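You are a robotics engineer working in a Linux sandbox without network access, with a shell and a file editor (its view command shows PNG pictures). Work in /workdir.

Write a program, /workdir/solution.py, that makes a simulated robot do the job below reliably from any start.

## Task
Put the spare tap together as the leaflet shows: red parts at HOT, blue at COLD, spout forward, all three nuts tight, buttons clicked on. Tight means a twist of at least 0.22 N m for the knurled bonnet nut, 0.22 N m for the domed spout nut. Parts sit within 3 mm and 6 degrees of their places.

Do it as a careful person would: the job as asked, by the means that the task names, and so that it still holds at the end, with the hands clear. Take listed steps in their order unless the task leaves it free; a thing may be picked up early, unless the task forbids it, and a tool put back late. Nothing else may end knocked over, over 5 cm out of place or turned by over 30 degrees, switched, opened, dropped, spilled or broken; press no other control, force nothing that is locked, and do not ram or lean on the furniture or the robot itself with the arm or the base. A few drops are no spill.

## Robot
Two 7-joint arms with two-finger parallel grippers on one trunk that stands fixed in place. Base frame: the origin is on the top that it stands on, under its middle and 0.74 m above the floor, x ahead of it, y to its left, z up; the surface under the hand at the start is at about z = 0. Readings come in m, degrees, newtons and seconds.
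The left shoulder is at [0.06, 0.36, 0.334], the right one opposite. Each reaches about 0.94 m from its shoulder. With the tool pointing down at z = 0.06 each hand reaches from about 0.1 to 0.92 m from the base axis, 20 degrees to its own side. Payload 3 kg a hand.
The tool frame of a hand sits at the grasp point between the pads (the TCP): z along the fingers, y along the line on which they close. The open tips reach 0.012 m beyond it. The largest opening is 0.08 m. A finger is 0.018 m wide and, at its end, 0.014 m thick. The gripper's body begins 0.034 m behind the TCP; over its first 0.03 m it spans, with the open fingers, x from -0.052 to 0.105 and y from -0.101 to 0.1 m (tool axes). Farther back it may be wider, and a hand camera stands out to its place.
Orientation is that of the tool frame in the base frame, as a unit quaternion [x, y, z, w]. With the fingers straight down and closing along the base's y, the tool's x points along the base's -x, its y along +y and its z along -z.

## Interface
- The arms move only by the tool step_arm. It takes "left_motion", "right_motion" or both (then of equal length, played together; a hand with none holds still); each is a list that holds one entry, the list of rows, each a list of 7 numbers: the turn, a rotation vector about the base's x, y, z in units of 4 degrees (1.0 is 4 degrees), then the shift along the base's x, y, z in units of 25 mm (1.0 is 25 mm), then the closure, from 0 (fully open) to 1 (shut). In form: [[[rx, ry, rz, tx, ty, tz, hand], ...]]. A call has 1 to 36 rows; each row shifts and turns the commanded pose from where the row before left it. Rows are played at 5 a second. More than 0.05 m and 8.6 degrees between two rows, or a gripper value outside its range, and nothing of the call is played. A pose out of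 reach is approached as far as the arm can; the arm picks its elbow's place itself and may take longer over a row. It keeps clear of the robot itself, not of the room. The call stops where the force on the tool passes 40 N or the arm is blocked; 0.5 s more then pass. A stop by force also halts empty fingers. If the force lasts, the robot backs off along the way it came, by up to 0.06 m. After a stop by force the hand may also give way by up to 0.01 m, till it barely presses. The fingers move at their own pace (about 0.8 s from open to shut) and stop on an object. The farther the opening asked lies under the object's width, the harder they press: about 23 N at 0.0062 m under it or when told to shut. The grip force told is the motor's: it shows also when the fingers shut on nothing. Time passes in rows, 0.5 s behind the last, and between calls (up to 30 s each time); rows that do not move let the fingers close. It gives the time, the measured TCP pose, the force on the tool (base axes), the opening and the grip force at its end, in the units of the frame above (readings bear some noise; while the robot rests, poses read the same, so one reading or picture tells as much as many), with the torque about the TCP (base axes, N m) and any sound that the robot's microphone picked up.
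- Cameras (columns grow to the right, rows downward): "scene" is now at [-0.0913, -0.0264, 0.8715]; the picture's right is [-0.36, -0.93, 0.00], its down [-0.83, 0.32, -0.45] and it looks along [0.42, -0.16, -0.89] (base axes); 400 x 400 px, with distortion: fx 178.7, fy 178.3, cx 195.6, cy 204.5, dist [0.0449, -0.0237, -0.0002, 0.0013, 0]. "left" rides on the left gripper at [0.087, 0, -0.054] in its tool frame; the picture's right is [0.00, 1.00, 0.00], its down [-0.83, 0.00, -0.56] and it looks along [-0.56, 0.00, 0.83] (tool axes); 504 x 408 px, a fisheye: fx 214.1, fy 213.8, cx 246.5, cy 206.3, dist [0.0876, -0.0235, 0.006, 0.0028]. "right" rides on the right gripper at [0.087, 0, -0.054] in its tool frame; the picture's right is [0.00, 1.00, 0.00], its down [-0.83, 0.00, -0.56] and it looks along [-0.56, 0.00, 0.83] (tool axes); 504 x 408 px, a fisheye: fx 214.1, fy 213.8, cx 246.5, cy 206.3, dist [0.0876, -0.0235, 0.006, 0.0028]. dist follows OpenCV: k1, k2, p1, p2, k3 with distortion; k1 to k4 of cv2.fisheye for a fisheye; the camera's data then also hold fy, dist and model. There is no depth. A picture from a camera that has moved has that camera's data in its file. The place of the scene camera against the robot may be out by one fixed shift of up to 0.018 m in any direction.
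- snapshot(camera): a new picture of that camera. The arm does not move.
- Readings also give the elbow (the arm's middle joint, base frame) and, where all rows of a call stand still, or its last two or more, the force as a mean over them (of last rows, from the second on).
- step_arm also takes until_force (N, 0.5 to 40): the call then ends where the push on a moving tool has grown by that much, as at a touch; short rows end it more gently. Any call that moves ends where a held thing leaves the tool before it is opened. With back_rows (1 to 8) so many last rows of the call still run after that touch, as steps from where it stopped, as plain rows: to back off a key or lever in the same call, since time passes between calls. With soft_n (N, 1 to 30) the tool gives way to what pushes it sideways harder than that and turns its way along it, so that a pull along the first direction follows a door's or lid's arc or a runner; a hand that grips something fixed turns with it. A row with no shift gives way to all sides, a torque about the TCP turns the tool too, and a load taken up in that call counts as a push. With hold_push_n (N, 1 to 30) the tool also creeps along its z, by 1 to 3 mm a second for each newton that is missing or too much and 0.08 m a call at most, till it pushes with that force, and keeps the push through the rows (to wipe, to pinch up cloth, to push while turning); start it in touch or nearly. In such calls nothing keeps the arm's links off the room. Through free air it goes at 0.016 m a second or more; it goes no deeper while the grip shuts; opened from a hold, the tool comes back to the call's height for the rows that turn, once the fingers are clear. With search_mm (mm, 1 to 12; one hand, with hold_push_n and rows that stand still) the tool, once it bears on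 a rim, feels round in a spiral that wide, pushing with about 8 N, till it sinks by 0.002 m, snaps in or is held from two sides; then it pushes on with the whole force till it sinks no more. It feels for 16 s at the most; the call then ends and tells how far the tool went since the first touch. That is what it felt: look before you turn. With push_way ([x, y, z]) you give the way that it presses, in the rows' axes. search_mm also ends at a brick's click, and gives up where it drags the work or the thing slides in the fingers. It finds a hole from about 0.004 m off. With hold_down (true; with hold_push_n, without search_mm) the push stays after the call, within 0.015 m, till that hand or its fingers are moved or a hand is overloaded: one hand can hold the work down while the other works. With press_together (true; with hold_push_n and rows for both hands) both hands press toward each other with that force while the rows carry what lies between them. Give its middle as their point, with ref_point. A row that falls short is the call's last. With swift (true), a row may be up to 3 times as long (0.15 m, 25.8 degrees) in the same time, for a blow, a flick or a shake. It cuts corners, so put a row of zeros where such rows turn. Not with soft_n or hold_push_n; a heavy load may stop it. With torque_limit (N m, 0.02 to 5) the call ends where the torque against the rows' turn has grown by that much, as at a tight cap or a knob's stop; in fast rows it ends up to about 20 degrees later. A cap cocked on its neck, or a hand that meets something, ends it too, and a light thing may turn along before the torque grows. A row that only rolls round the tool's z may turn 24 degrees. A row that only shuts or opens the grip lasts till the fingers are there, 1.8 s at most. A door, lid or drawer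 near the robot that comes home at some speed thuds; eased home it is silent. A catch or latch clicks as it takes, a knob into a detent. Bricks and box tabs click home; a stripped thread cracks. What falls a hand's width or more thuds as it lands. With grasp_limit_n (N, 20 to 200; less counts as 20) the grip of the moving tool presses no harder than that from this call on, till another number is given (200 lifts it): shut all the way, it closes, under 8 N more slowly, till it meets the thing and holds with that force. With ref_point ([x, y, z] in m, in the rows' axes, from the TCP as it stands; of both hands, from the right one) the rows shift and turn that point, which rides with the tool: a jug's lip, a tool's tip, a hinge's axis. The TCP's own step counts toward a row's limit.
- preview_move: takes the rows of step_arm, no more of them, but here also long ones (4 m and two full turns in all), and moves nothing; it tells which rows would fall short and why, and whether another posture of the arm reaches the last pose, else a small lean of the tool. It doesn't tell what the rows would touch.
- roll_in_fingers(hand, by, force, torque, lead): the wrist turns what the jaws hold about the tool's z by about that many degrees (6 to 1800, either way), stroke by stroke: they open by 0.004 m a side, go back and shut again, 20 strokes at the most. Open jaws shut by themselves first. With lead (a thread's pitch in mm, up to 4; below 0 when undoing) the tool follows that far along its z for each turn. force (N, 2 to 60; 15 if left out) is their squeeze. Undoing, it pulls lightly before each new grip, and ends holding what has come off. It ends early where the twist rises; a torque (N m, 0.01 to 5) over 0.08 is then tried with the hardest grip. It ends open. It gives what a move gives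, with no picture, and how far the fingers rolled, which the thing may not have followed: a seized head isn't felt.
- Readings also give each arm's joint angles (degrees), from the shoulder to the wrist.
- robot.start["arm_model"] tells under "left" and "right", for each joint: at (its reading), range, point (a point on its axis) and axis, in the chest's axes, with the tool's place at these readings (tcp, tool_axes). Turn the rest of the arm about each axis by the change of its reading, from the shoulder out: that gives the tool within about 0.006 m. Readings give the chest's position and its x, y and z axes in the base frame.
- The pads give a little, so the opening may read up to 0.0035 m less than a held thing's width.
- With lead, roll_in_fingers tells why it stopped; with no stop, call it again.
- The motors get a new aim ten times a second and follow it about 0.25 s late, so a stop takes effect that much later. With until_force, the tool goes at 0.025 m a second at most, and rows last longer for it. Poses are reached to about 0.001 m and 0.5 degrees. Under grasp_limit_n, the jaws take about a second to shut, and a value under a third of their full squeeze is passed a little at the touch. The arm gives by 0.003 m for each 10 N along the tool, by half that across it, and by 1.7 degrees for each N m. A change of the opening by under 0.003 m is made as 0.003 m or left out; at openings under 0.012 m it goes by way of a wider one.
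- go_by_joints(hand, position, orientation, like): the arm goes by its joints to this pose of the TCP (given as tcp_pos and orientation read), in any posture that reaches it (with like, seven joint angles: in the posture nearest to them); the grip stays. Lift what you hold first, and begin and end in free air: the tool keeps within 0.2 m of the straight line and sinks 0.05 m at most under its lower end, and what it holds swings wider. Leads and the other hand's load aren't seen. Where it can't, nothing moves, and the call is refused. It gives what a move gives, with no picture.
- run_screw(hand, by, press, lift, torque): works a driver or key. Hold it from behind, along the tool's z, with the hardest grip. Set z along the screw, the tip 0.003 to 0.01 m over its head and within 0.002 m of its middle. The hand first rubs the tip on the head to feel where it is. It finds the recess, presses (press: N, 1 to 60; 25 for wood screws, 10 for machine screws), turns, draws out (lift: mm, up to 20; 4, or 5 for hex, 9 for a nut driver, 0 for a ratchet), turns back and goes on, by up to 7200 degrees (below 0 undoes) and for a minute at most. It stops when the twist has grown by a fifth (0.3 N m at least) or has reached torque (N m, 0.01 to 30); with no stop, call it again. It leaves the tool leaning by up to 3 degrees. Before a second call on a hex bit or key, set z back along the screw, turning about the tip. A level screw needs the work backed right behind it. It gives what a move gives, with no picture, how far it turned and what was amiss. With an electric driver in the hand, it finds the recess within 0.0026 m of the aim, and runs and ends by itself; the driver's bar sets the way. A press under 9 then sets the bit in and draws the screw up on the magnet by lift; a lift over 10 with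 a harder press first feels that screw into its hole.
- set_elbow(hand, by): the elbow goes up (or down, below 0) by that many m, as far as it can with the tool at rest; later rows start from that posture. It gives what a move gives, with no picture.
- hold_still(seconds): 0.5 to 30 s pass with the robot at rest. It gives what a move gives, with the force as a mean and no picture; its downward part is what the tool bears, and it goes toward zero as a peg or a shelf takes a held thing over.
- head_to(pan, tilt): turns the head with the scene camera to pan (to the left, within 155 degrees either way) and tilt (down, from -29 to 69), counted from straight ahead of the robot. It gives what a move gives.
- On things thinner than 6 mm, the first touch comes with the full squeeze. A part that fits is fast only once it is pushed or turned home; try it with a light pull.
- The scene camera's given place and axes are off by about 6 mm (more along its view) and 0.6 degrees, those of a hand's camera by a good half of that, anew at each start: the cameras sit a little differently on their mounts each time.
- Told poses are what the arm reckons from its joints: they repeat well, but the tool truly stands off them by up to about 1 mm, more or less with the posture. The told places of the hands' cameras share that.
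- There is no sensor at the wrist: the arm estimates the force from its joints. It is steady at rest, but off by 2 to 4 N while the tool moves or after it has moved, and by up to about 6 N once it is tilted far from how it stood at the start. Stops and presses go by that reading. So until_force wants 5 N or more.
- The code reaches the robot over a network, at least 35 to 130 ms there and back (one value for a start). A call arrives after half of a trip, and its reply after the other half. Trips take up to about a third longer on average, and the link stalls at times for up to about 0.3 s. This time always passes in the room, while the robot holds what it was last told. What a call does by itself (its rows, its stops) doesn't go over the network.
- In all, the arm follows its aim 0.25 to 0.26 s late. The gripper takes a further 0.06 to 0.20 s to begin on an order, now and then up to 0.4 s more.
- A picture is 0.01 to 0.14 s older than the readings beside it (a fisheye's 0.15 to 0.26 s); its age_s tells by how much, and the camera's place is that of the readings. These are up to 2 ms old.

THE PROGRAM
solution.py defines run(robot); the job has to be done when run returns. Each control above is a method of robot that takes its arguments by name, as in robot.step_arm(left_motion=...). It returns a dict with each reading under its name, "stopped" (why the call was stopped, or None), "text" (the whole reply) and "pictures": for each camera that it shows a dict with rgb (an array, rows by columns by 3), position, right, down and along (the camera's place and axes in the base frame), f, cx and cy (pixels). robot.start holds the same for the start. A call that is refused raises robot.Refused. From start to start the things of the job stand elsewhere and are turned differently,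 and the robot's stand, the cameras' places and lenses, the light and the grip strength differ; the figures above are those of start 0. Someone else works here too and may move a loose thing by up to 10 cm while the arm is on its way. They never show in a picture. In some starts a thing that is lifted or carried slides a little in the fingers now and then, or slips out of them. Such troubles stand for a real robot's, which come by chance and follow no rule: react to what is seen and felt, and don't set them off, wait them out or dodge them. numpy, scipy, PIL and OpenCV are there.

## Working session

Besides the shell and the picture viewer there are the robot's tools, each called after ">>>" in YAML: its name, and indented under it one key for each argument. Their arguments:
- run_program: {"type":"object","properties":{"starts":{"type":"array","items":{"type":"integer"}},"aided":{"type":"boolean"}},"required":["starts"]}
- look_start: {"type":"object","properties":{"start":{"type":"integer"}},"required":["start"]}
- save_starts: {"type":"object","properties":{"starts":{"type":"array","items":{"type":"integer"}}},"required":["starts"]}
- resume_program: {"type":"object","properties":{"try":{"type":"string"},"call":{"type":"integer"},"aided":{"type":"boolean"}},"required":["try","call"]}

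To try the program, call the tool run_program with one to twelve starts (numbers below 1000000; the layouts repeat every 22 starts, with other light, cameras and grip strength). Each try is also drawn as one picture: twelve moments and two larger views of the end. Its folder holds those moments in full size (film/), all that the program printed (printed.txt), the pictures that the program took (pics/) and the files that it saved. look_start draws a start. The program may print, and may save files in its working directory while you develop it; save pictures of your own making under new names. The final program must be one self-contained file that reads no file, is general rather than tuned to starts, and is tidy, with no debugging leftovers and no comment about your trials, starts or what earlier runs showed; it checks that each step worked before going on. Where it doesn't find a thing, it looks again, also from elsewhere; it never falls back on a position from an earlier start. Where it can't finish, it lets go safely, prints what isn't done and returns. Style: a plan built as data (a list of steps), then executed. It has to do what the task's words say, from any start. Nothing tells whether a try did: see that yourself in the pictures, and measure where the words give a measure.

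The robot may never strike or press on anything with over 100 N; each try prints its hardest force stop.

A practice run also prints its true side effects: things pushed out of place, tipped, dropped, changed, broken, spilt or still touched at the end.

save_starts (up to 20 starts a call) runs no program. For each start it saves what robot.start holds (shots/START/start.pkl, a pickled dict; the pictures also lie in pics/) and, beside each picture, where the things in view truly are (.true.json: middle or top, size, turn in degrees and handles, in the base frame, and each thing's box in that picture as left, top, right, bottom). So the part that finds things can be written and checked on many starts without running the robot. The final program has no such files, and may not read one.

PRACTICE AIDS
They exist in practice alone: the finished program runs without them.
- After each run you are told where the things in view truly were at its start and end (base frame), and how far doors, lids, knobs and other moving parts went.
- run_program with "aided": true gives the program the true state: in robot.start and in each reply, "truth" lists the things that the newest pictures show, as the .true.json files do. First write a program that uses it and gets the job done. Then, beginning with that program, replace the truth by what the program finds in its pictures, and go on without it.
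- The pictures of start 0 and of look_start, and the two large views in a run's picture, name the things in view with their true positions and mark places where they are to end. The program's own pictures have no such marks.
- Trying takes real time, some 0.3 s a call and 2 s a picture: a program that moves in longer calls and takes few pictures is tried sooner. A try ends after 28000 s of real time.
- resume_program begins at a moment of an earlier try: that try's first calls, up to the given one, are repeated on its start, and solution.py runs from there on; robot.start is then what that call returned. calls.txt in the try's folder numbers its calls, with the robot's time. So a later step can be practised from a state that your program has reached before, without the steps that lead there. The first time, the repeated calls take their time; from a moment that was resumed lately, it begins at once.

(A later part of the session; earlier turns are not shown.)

```bash
cd /workdir; cat src/i_scout.py src/j_handle.py
```

```text
# ---------------------------------------------------------------- moving about and looking

SWEEPS = {  # camera places and attitudes (x, y, z, yaw, pitch) that cover the table
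    "left": ((0.44, 0.2, 0.36, 0, 20), (0.28, 0.2, 0.3, -20, 30), (0.13, 0.12, 0.3, -60, 30), (0.29, 0.02, 0.3, -30, 25)),
    "right": ((0.44, 0.02, 0.36, 20, 20), (0.44, -0.18, 0.36, 10, 20), (0.3, -0.16, 0.3, 20, 25), (0.15, -0.16, 0.3, 60, 30),
              (0.44, -0.38, 0.36, 0, 20), (0.26, -0.36, 0.3, 0, 32), (0.2, -0.58, 0.3, -40, 30)),
}


class Scout:
    """Takes the arms over the table and keeps the bench's record up to date."""

    def __init__(self, robot):
        self.robot = robot
        self.arms = [Arm(robot, "left"), Arm(robot, "right")]
        self.bench = self.worker = self.helper = None
        self.assembled = []     # the parts as they are to end

    @staticmethod
    def is_clear(arm, poses, relief, margin):
        """Whether the hand and what it holds have this much room at all these poses."""
        ahead = finger_points(round(arm.opening if arm.held else FULL_OPENING * (1 - arm.closure), 3))
        if arm.held:
            ahead = np.concatenate([ahead, arm.held.skin[::3]])
        return all(relief.body_room(arm, pose) >= margin and relief.room(pose @ ahead) >= margin for pose in poses)

    def way(self, arm, goal, relief):
        """Poses that lead up, over and down to the goal, clear of everything; or None."""
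        def climb(pose, height):
            return [arm.within_reach(pose + UP * rise) for rise in np.arange(0, max(height - pose.p[2], MM), 0.025)]

        def clear(poses, margin):
            return self.is_clear(arm, poses, relief, margin)
        direct = straight(arm.pose, goal)
        if len(direct) <= 4 and clear(direct, 0.005) and abs(arm.twist(goal) - arm.twist(arm.pose)) < 60:
            return direct
        for tuck, height in itertools.product((False, True), (0.19, 0.25, 0.31, 0.37, 0.43)):
            up, down = climb(arm.pose, height), climb(goal, height)[::-1]
            stops = [up[-1], arm.tucked(up[-1]), arm.tucked(down[0]), down[0]] if tuck else [up[-1], down[0]]
            over = [arm.within_reach(pose) for a, b in zip(stops, stops[1:]) for pose in arm.arc(a, b)]
            if clear(over, 0.010) and clear(down[:-1], 0.0):
                corners = [arm.pose, *up[1:], *over, *down[1:-1], goal]
                return [pose for a, b in zip(corners, corners[1:]) for pose in straight(a, b, 0.046, 8.4)]
        return None

    def try_go(self, arm, goal, relief=None, onward=(), park=True):
        """Travel to the goal if there is a way to it and on to these poses; the other arm first gets out of it."""
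        for other in self.arms:
            if park and other is not arm and length(other.pose.p - other.parking.p) > 0.02:
                self.go(other, other.parking, park=False)
        path = self.way(arm, goal, relief or self.bench.relief())
        if path is None or not arm.can_follow([*path, *onward]):
            return False
        arm.follow(path)
        arm.raise_elbow()
        return True

    def go(self, arm, goal, **options):
        if not self.try_go(arm, goal, **options):
            raise Trouble(f"the {arm.side} arm found no clear way")

    def sweep(self, shift=(0, 0, 0)):
        """Pictures of the whole table, by arm, taken from above everything that stands on it."""
        views = {}
        for arm in self.arms:
            arm.closure = 0.0
            arm.move(arm.within_reach(arm.pose + UP * max(0.36 - arm.pose.p[2], 0)))
            arm.move(arm.tucked(arm.pose))
        for arm in self.arms[::-1]:
            arm.follow(arm.arc(arm.pose, arm.parking))
        for arm in self.arms:
            views[arm] = []
            for *place, yaw, pitch in SWEEPS[arm.side]:
                goal = camera_at(vec(*place) + shift, pointing_down(yaw, pitch))
                arm.follow(arm.arc(arm.pose, arm.within_reach(goal)))
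                arm.raise_elbow()
                views[arm].append(arm.look())
            arm.move(arm.tucked(arm.pose))
            arm.follow(arm.arc(arm.pose, arm.parking))
        return views

    def survey(self):
        """Find the tap, calibrate both cameras on it and take stock of the table."""
        for shift in ((0, 0, 0), (-0.04, 0.05, 0.04)):
            views = self.sweep(shift)
            everything = [view for arm in self.arms for view in views[arm]]
            tap = find_tap(everything)
            if tap:
                break
        else:
            raise Trouble("the tap is nowhere to be seen")
        self.worker, self.helper = sorted(self.arms, key=lambda arm: length(arm.shoulder - tap.p))
        for arm in self.arms:
            arm.gain = white_balance(views[arm], tap)
            for view in views[arm]:
                view.balance(arm.gain)
        self.bench = Bench(tap, self.arms, everything)
        close = {arm: self.round_the_tap(arm) for arm in (self.helper, self.worker)}
        for arm, doubt in ((self.worker, 0.005), (self.helper, 0.0003)):
            arm.correction, tap, share = calibrate(close[arm] + nearest_views(views[arm], tap.p, 3), tap, doubt)
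            if arm is self.worker and share < 0.15:
                raise Trouble("the tap's ports do not show clearly enough")
            for view in views[arm] + close[arm]:
                view.correct(arm.correction)
            if arm is self.worker:
                self.bench = Bench(tap, self.arms, everything)
        beyond = self.peek(tap @ vec(0, -0.26, 0), 180)
        self.bench.take_stock(everything + close[self.worker] + [beyond] * bool(beyond))

    def round_the_tap(self, arm):
        """Pictures of the tap's ports from all sides."""
        views = []
        stops = (("hot", -135), ("post", -80), ("cold", -25), ("post", 25), ("hot", 80), ("cold", 135))
        for port, twist in stops if arm is self.worker else stops[::2]:
            place = self.bench.tap @ (PORTS[port] * (1, 1, 0) + UP * 0.16)
            yaw = bearing(place - arm.shoulder) + arm.twist_middle + twist
            if self.try_go(arm, arm.within_reach(Pose(place, pointing_down(yaw)))):
                views.append(arm.look())
        return views

    def peek(self, point, heading, aside=0.07):
        """A picture of this point from a hand's height, from the side that the heading names; or None."""
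        place = point * (1, 1, 0) + turn("z", heading) @ vec(aside, 0, 0.24)
        relief = self.bench.relief()
        for arm in (self.worker, self.helper):
            if arm.held:
                continue
            arm.closure = 0.0
            poses = [camera_at(place, pointing_down(yaw, pitch)) for yaw in range(0, 360, 30) for pitch in (10, 25, 40)]
            poses = [pose for pose in poses if arm.reaches(pose) and relief.body_room(arm, pose) >= 0.01]
            poses.sort(key=lambda pose: angle_between((pose @ CAMERA_MOUNT).R[:, 2], point - place)
                       + 0.15 * abs(arm.twist(pose) - arm.twist(arm.pose)))
            if any(self.try_go(arm, pose, relief) for pose in poses[:3]):
                return arm.look()
        return None

    def scan(self, point, first_heading=0):
        """Pictures of this point from three sides; the parts that they show are noted."""
        views = [view for k in range(3) for view in [self.peek(point, first_heading + 120 * k)] if view]
        self.bench.inspected.append(point)
        self.bench.screen(views)
        self.bench.note_parts(views, Grid.around(point, 0.17, TABLE.cell))
        return views

    def look_twice(self, arm, point, relief):
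        """Pictures of this point from straight above, if there is room for that, and from where the hand is."""
        start = arm.pose
        shift = (point - (start @ CAMERA_MOUNT).p) * (1, 1, 0)
        for share, rise in itertools.product((1.0, 0.6), (0.02, 0.05, 0.08)) if length(shift) > 0.025 else ():
            raised = start + UP * rise
            path = straight(start, raised) + straight(raised, raised + share * shift)
            if all(map(arm.reaches, path)) and self.is_clear(arm, path, relief, 0.005) and arm.can_follow(path):
                arm.follow(path)
                view = arm.look()
                arm.follow(path[-2::-1] + [start])
                return [view, arm.look()]
        return [arm.look()]


# ---------------------------------------------------------------- taking up and setting down

PLAY = 0.010                        # of the open jaws round a part
TIGHT_JAWS = (0.004, 0.0), (0.012, -0.004), (0.012, 0.004)      # where room is short: play, and how far off the middle
RAKING_JAWS = (0.02, -0.008), (0.02, 0.008), (0.034, -0.015), (0.034, 0.015)      # one finger draws the part in
BASE_CLEARANCE = 0.094              # that the robot keeps between a hand's body and the axis of an arm's base
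MOST_ROLL = 27                      # of a grip in which the spout can be set down upright
LIFT = 0.04                         # from a grasp to the pose from which the hand looks and comes down
FINGER_COST = {BLOCKED: np.inf, 0.0: 9.0, 0.002: 4.0, 0.005: 1.5, 0.010: 0.0}
BODY_COST = {BLOCKED: np.inf, 0.0: 16.0, 0.002: 9.0, 0.005: 2.5, 0.010: 0.0}
AWKWARD = 12.0                      # a cost from which a better way is worth a search


@dataclass
class Approach:
    """A way to take up a part.

    grasp is the tool's pose in the part's frame once the jaws are shut to this width. They come down with this
    opening, so far off the part's middle along the line on which they close. suits tells whether it can be fitted so.
    """
    cost: float
    arm: Arm
    grasp: Pose
    width: float
    opening: float
    off_middle: float
    suits: bool

    def goal(self, seen):
        return seen.pose @ self.grasp @ Pose(vec(0, self.off_middle, 0))

    def hover(self, seen):
        return self.arm.within_reach(self.goal(seen) + UP * LIFT)


def unlike(approaches):
    """The approaches without those that are much like a better one."""
    kept = []
    for approach in approaches:
        if all(other.arm is not approach.arm or angle_apart(other.grasp.R, approach.grasp.R) > 14 for other in kept):
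            kept.append(approach)
            yield approach


def part_grasp(kind, pitch, aside):
    """The tool's pose on an upright part, with the fingertips' lowest corner at the grip's height."""
    R = pointing_down(0, pitch)
    aside = np.clip(aside - np.clip(pitch / 4, -5, 5) * MM, -6 * MM, 6 * MM)
    rise = max((aside - corner) * R[2, 0] for corner in (-0.009, 0.009))
    return Pose(UP * (kind.grip.height + rise) - R @ vec(aside, 0, 0.012), R)


def tube_grasp(station, roll, yaw=0.0, pitch=0.0):
    """The tool's pose on the spout's tube; at yaw 0 the camera is on the side of the hub."""
    R = turn("x", roll) @ pointing_down(yaw, pitch)
    return TUBE @ Pose(vec(station, 0, 0) - R @ vec(0, 0, 0.003), R)


def roll_round_tube(grasp):
    behind = -TUBE.R.T @ grasp.R[:, 2]
    return float(np.degrees(np.arctan2(-behind[1], behind[2])))


def level_roll(spout):
    """The roll round the tube of a grip from straight above."""
    return roll_round_tube(Pose(np.zeros(3), spout.R.T @ pointing_down()))


def part_grasps(seen, tight):
    """Ways to grip a small part, each as (cost, grasp, width, whether it suits the fitting)."""
    grip = seen.kind.grip
    pitches = (-22, -15, -7, 0, 7, 14, 21, 28, 35, 40, 45, 50) if tight else (-15, 0, 10, 20, 30, 40)
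    for pitch, aside in itertools.product(pitches, (-4, 0, 4) if tight else (0,)):
        grasp = part_grasp(seen.kind, pitch, aside * MM)
        suits = abs(pitch) <= grip.lean and (aside == 0 or grip.lean > 0)
        for yaw in range(0, 360, 5 if tight else 10):
            yield abs(pitch) / 12 + abs(aside) / 4, Pose(np.zeros(3), turn("z", yaw)) @ grasp, grip.width, suits


def sees_through_hub(grasp):
    """Whether the camera looks down the hub's bore in this grip, as it must to lead the spout onto its post."""
    camera = grasp @ CAMERA_MOUNT.p
    return length(camera[:2]) < 0.011 and camera[2] > 0.07 and abs(roll_round_tube(grasp)) < 11


def spout_grasps(seen, tight):
    """The same for the spout, which is gripped by its tube."""
    level = level_roll(seen.pose)
    grasps = [(abs(station - 0.075) / 0.01 + abs(pitch - 18) / 10 + abs(roll) / 5, tube_grasp(station, roll, 0, pitch))
              for station, roll, pitch in itertools.product((0.067, 0.075, 0.083), (-8, 0, 8), (10, 18, 26)) if abs(level) < 40]
    stations = np.arange(0.03, 0.125, 0.01) if tight else (0.04, 0.055, 0.07, 0.09)
    for station, lean, yaw, pitch in itertools.product(stations, range(-30, 31, 10), (0, 180), range(-15, 50, 15)):
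        cost = abs(station - 0.05) / 0.02 + abs(pitch - 5) / 15 + min(abs(wrap(level + lean)), 35) / 15 + abs(lean) / 30
        grasps.append((cost, tube_grasp(station, level + lean, yaw, pitch)))
    return [(cost, grasp, SPOUT.grip.width, sees_through_hub(grasp)) for cost, grasp in grasps
            if SPOUT_SHAPE.distance(grasp @ HAND_BODY[::3]).min() > 0.004]


class Handler(Scout):
    """Finds parts, takes them up and sets them aside."""

    def rate(self, seen, relief, tight, jaws):
        """The approaches to a part that an arm reaches and that have room."""
        for cost, grasp, width, suits in (spout_grasps if seen.kind is SPOUT else part_grasps)(seen, tight):
            for play, off in jaws:
                pose = seen.pose @ grasp @ Pose(vec(0, off, 0))
                fingers = pose @ finger_points(width + play)
                room = FINGER_COST[relief.room(fingers)]
                if room == np.inf:
                    continue
                total = cost + room + 3 * tight + abs(off) / 0.001 + self.hand_cost(seen, pose, fingers)
                for arm in self.arms:
                    fits = suits and arm is self.worker and abs(off) < 0.005
                    extra = self.arm_cost(arm, pose, relief) + 6 * (not fits)
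                    if extra < np.inf:
                        yield Approach(total + extra, arm, grasp, width, width + play, off, fits)

    def hand_cost(self, seen, pose, fingers):
        """For fingers that come down on something unknown, and for a pose that has failed before."""
        low = fingers[fingers[:, 2] < 0.022]
        low = low[seen.kind.shape.distance(seen.pose.local(low)) > 0.009]
        return (5 * self.bench.clutter[TABLE.cells(low)].sum() / (len(low) + 30)
                + 8 * sum(length(pose.p - snag.p) < 0.015 and angle_apart(pose.R, snag.R) < 25 for snag in self.bench.snags))

    def arm_cost(self, arm, pose, relief):
        """For a pose near the arm's limits, near the other arm or with little room for the hand's body."""
        if (spare := arm.spare_reach(pose)) < 0 or (twist := abs(arm.twist(pose))) > TWIST_RANGE:
            return np.inf
        other = self.helper if arm is self.worker else self.worker
        base = min((arm.shoulder[:2], other.shoulder[:2]), key=lambda base: length(pose.p[:2] - base))
        if length(pose.p[:2] - base) < 0.22 and np.hypot(*((pose @ HAND_BODY)[:, :2] - base).T).min() < BASE_CLEARANCE:
            return np.inf
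        return (BODY_COST[relief.body_room(arm, pose)] + twist / 150 + 4 * ramp(spare, 0.025, 0) + 2 * (arm is self.helper)
                + 16 * ramp(length(arm.wrist(pose) - other.shoulder), 0.32, 0.2))

    def approaches(self, seen, without=(), coming=()):
        """The ways to take up a part, the best first."""
        relief, found = self.bench.relief(without=[seen, *without], coming=coming), []
        for tight, jaws, awkward in ((False, [(PLAY, 0.0)], 0), (True, TIGHT_JAWS, AWKWARD), (True, RAKING_JAWS, 2 * AWKWARD)):
            if all(approach.cost > awkward for approach in found):
                found += self.rate(seen, relief, tight, jaws)
        return sorted(found, key=lambda approach: approach.cost)

    def look_closely(self, arm, seen, relief):
        """The part as the hand's camera sees it now, or None if it is not there."""
        views = self.look_twice(arm, seen.middle, relief)
        if seen.kind is SPOUT:
            now = fit_spout(views, seen.pose, (3, 2))
            return now if now.score > FAINT and length(now.middle - seen.middle) < 0.006 else None
        self.bench.screen(views)
        now = sight_again([view for view in views if view.shows(seen.middle[None])[0]] or views, seen)
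        return now if now.score > 0.36 else None

    def take(self, seen, approaches):
        """Take up a part by the first approach that has a way to it; gives that, or None if the part has gone."""
        bench, kind, relief = self.bench, seen.kind, self.bench.relief(without=[seen])
        for approach in itertools.islice(unlike(approaches), 40):
            arm = approach.arm
            arm.closure = 1 - max(approach.width + PLAY, approach.opening) / FULL_OPENING
            if self.try_go(arm, approach.hover(seen), relief, [approach.goal(seen)]):
                break
        else:
            raise Trouble(f"no arm finds a way to the {kind.name}")
        now = self.look_closely(arm, seen, relief)
        if now is None:
            bench.forget(seen)
            self.look_for(seen)
            return None
        seen.pose = now.pose
        goal, hover = approach.goal(seen), approach.hover(seen)
        arm.closure = 1 - approach.opening / FULL_OPENING
        arm.move(hover)
        if arm.feel(goal, 8, 4 * MM) and arm.pose.p[2] > goal.p[2] + 0.002:
            bench.snags.append(goal)
            raise Trouble(f"the hand met something over the {kind.name}")
        bench.forget(seen)
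        self.close_on(arm, Sighting(kind, approach.grasp.inverse() + arm.pose.R.T @ (goal.p - arm.pose.p)), approach.width)
        arm.move(arm.pose + UP * 0.004)
        arm.move(hover, 0.012)
        self.check_grip(arm)
        return approach

    def close_on(self, arm, held, width, squeeze=None):
        arm.play([arm.pose])
        arm.set_opening(0, grasp_limit_n=squeeze or held.kind.grip.squeeze)
        arm.play([arm.pose] * 2, give=4)
        arm.held, arm.width = held, width
        self.check_grip(arm)

    @staticmethod
    def check_grip(arm):
        if not arm.grips():
            raise Trouble(f"the {arm.held.kind.name} is not between the fingers as it should be")

    @staticmethod
    def let_go(arm):
        """Open the jaws; gives the part as it then stands."""
        seen = Sighting(arm.held.kind, arm.pose @ arm.held.pose, arm.held.score)
        arm.set_opening(arm.width + PLAY)
        arm.held = None
        return seen

    def passes(self, giving, taker):
        """The grips in which the other hand can take the spout from this one, each as (cost, angle between the hands, grasp)."""
        for apart, station in itertools.product(range(100, 191, 10), (0.04, 0.085, 0.1, 0.115, 0.125)):
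            grasp = tube_grasp(station, roll_round_tube(giving) + taker.sign * apart, 0 if taker is self.worker else 180)
            gap = min(hands_gap(giving, grasp + grasp.R[:, 2] * -back) for back in (0, 0.03, 0.06))
            if gap > 0.006 and SPOUT_SHAPE.distance(grasp @ HAND_BODY[::3]).min() > 0.004:
                yield ramp(gap, 0.016, 0.006) + abs(apart - 150) / 200 + 4 * station * (taker is self.worker), apart, grasp

    def pass_spout(self, giver, taker, apart, grasp):
        """The hands meet ahead of the robot, each leaning to its own side, with the tube pointing at the chest."""
        roll = roll_round_tube(giver.held.pose.inverse())
        tube = Pose(vec(0.44, 0, 0.29), turn("z", 180) @ turn("x", giver.sign * apart / 2 - roll))
        self.go(giver, tube @ TUBE.inverse() @ giver.held.pose.inverse(), park=False)
        goal = giver.pose @ giver.held.pose @ grasp
        taker.closure = 0.4
        self.go(taker, goal + goal.R[:, 2] * -0.13, park=False)
        taker.move(goal + goal.R[:, 2] * -0.06)
        if taker.feel(goal, 8, 5 * MM):
            taker.move(goal + goal.R[:, 2] * -0.13)
            raise Trouble("the hands met")
        self.close_on(taker, Sighting(SPOUT, grasp.inverse()), giver.width)
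        self.let_go(giver)
        giver.set_opening(0.048)
        giver.move(giver.pose + giver.pose.R[:, 2] * -0.13)
        self.check_grip(taker)

    def hand_over(self):
        """Pass the spout to the other hand and back, so that the working hand grips it more nearly from above."""
        worker, helper = self.worker, self.helper
        theres = self.passes(worker.held.pose.inverse(), helper) if worker.held else [(0, None, helper.held.pose.inverse())]
        options = [(abs(roll_round_tube(back[2])) / 15 + there[0] + back[0], there[1:], back[1:])
                   for there in theres for back in self.passes(there[2], worker)]
        if not options:
            raise Trouble("the other hand has no room on the spout")
        _, there, back = min(options, key=lambda option: option[0])
        if worker.held:
            self.pass_spout(worker, helper, *there)
        self.pass_spout(helper, worker, *back)

    def right_the_spout(self, arm):
        """Pass the spout from hand to hand until it can be set down upright; gives the arm that then holds it."""
        for _ in range(3):
            if abs(roll_round_tube(arm.held.pose.inverse())) < MOST_ROLL:
                break
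            self.hand_over()
            arm = self.worker
        return arm

    def bare_spots(self, arm):
        """Poses for what the hand holds, on bare spots that the working arm reaches well; the best first."""
        bench, held = self.bench, arm.held
        heights = bench.relief(coming=self.assembled).grown[0.0]
        to_any, to_tall = (ndimage.distance_transform_edt(~taken) * TABLE.cell
                           for taken in ((heights > 0) | (bench.clutter > 0.5) | ~bench.top, heights > 0.04))
        bare = np.minimum(to_any, to_tall / 2)
        spots = [xy for xy in TABLE.xy[::8, ::8].reshape(-1, 2) if 0.32 < length(xy - self.worker.shoulder[:2]) < 0.65
                 and length(xy - self.helper.shoulder[:2]) > 0.3 and 0.15 < xy[0] < bench.tap.p[0] + 0.03 and xy[1] < 0.22]
        attitude, skin = SPOUT_AT_REST if held.kind is SPOUT else np.eye(3), held.kind.shape.skin[::5]
        options = []
        for yaw in range(0, 360, 30):
            R = turn("z", yaw) @ attitude
            points = skin @ R.T
            for xy in spots:
                part = Pose(vec(*(xy - points[:, :2].mean(0)), -points[:, 2].min()), R)
                gap = min(bare[TABLE.cells(part.p + points)].min(), 0.04)
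                if gap > 0.008 and (held.kind is not SPOUT or self.worker.reaches(part @ tube_grasp(0.075, 0, 0, 18))):
                    options.append((length(xy - arm.pose.p[:2]) / 30 + abs(wrap(yaw)) / 1e5 - gap, part))
        return [part for _, part in sorted(options, key=lambda option: option[0])]

    def set_aside(self, arm):
        """Set what the hand holds down on a bare spot."""
        if arm.held.kind is SPOUT:
            arm = self.right_the_spout(arm)
        relief = self.bench.relief()
        poses = (part @ arm.held.pose.inverse() for part in self.bare_spots(arm))
        poses = (pose for pose in poses
                 if arm.reaches(pose) and arm.reaches(pose + UP * LIFT) and relief.body_room(arm, pose) >= 0.005)
        for pose in itertools.islice(poses, 0, 120, 4):
            if self.try_go(arm, pose + UP * LIFT, relief):
                break
        else:
            raise Trouble(f"there is no bare spot for the {arm.held.kind.name}")
        if not arm.feel(pose + UP * 0.006, 6, 4 * MM):
            arm.feel(pose + UP * -0.002, 6, 1.2 * MM)
        seen = self.let_go(arm)
        if seen.kind is not SPOUT:
            seen.pose = Pose(seen.pose.p * (1, 1, 0))
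        self.bench.loose.append(seen)
        arm.move(arm.pose + UP * LIFT)
        if seen.kind is SPOUT:
            self.look_for(seen)

    def look_for(self, last):
        """Look round the place where a part was last known to be."""
        views = self.scan(last.middle, 40 * len(self.bench.inspected))
        if last.kind is SPOUT:
            self.bench.note_spout(views, Grid.around(last.middle, 0.2, TABLE.cell), last.pose)

    def move_aside(self, seen):
        """Take a part to a bare spot; tells whether that was done."""
        approaches = self.approaches(seen)
        approach = approaches and self.take(seen, approaches)
        if approach:
            self.bench.clutter[TABLE.cells(seen.skin)] = 1
            self.set_aside(approach.arm)
        return bool(approach)

    def find(self, kind, count=1):
        """So many sure sightings of this kind; while they are lacking, the hands look again and from elsewhere."""
        bench = self.bench

        def in_a_blind_spot():
            self.look_for(Sighting(kind, Pose(bench.blind_spot() - kind.shape.skin.mean(0))))

        def round_the_spout():
            for spout in bench.sightings(SPOUT):
                self.scan(spout.middle, 60)

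        def under_the_spout():
            for spout in bench.sightings(SPOUT):
                if self.move_aside(spout):
                    self.scan(spout.middle)

        def everywhere():
            views = [view for pictures in self.sweep((-0.04, 0.05, 0.02)).values() for view in pictures]
            bench.screen(views)
            if kind is SPOUT:
                bench.note_spout(views, TABLE)
            bench.note_parts(views, TABLE)
        searches = iter([round_the_spout, *[in_a_blind_spot] * 4, under_the_spout, everywhere, *[in_a_blind_spot] * 8])
        while True:
            found = bench.sightings(kind)[:count]
            doubtful = next((seen for seen in found if seen.score < SURE and not bench.was_inspected(seen)), None)
            if doubtful:
                bench.forget(doubtful)
                self.look_for(doubtful)
            elif len(found) == count:
                return found
            elif search := next(searches, None):
                search()
            else:
                raise Trouble(f"a {kind.name} is nowhere to be seen")

    def make_room(self, seen):
        """Move aside the neighbour that keeps the hand from this part."""
        def gap(other):
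            return other.kind.shape.distance(other.pose.local(seen.pose.p))
        neighbours = sorted((other for other in self.bench.loose
                             if other is not seen and other.score > LIKELY and gap(other) < 0.12), key=gap)
        for count in range(1, len(neighbours) + 1):
            if self.approaches(seen, without=neighbours[:count]):
                self.move_aside(neighbours[count - 1])
                return
        raise Trouble(f"the hand has no room at the {seen.kind.name}")

    def fetch(self, kind):
        """Bring a part of this kind into the working hand, in a grip that suits its fitting."""
        for _ in range(8):
            seen = self.find(kind)[0]
            approaches = self.approaches(seen)
            if not approaches:
                self.make_room(seen)
                continue
            approach = self.take(seen, approaches)
            if approach and approach.suits:
                return
            if approach:
                self.set_aside(approach.arm)
        raise Trouble(f"the {kind.name} could not be taken up")
```

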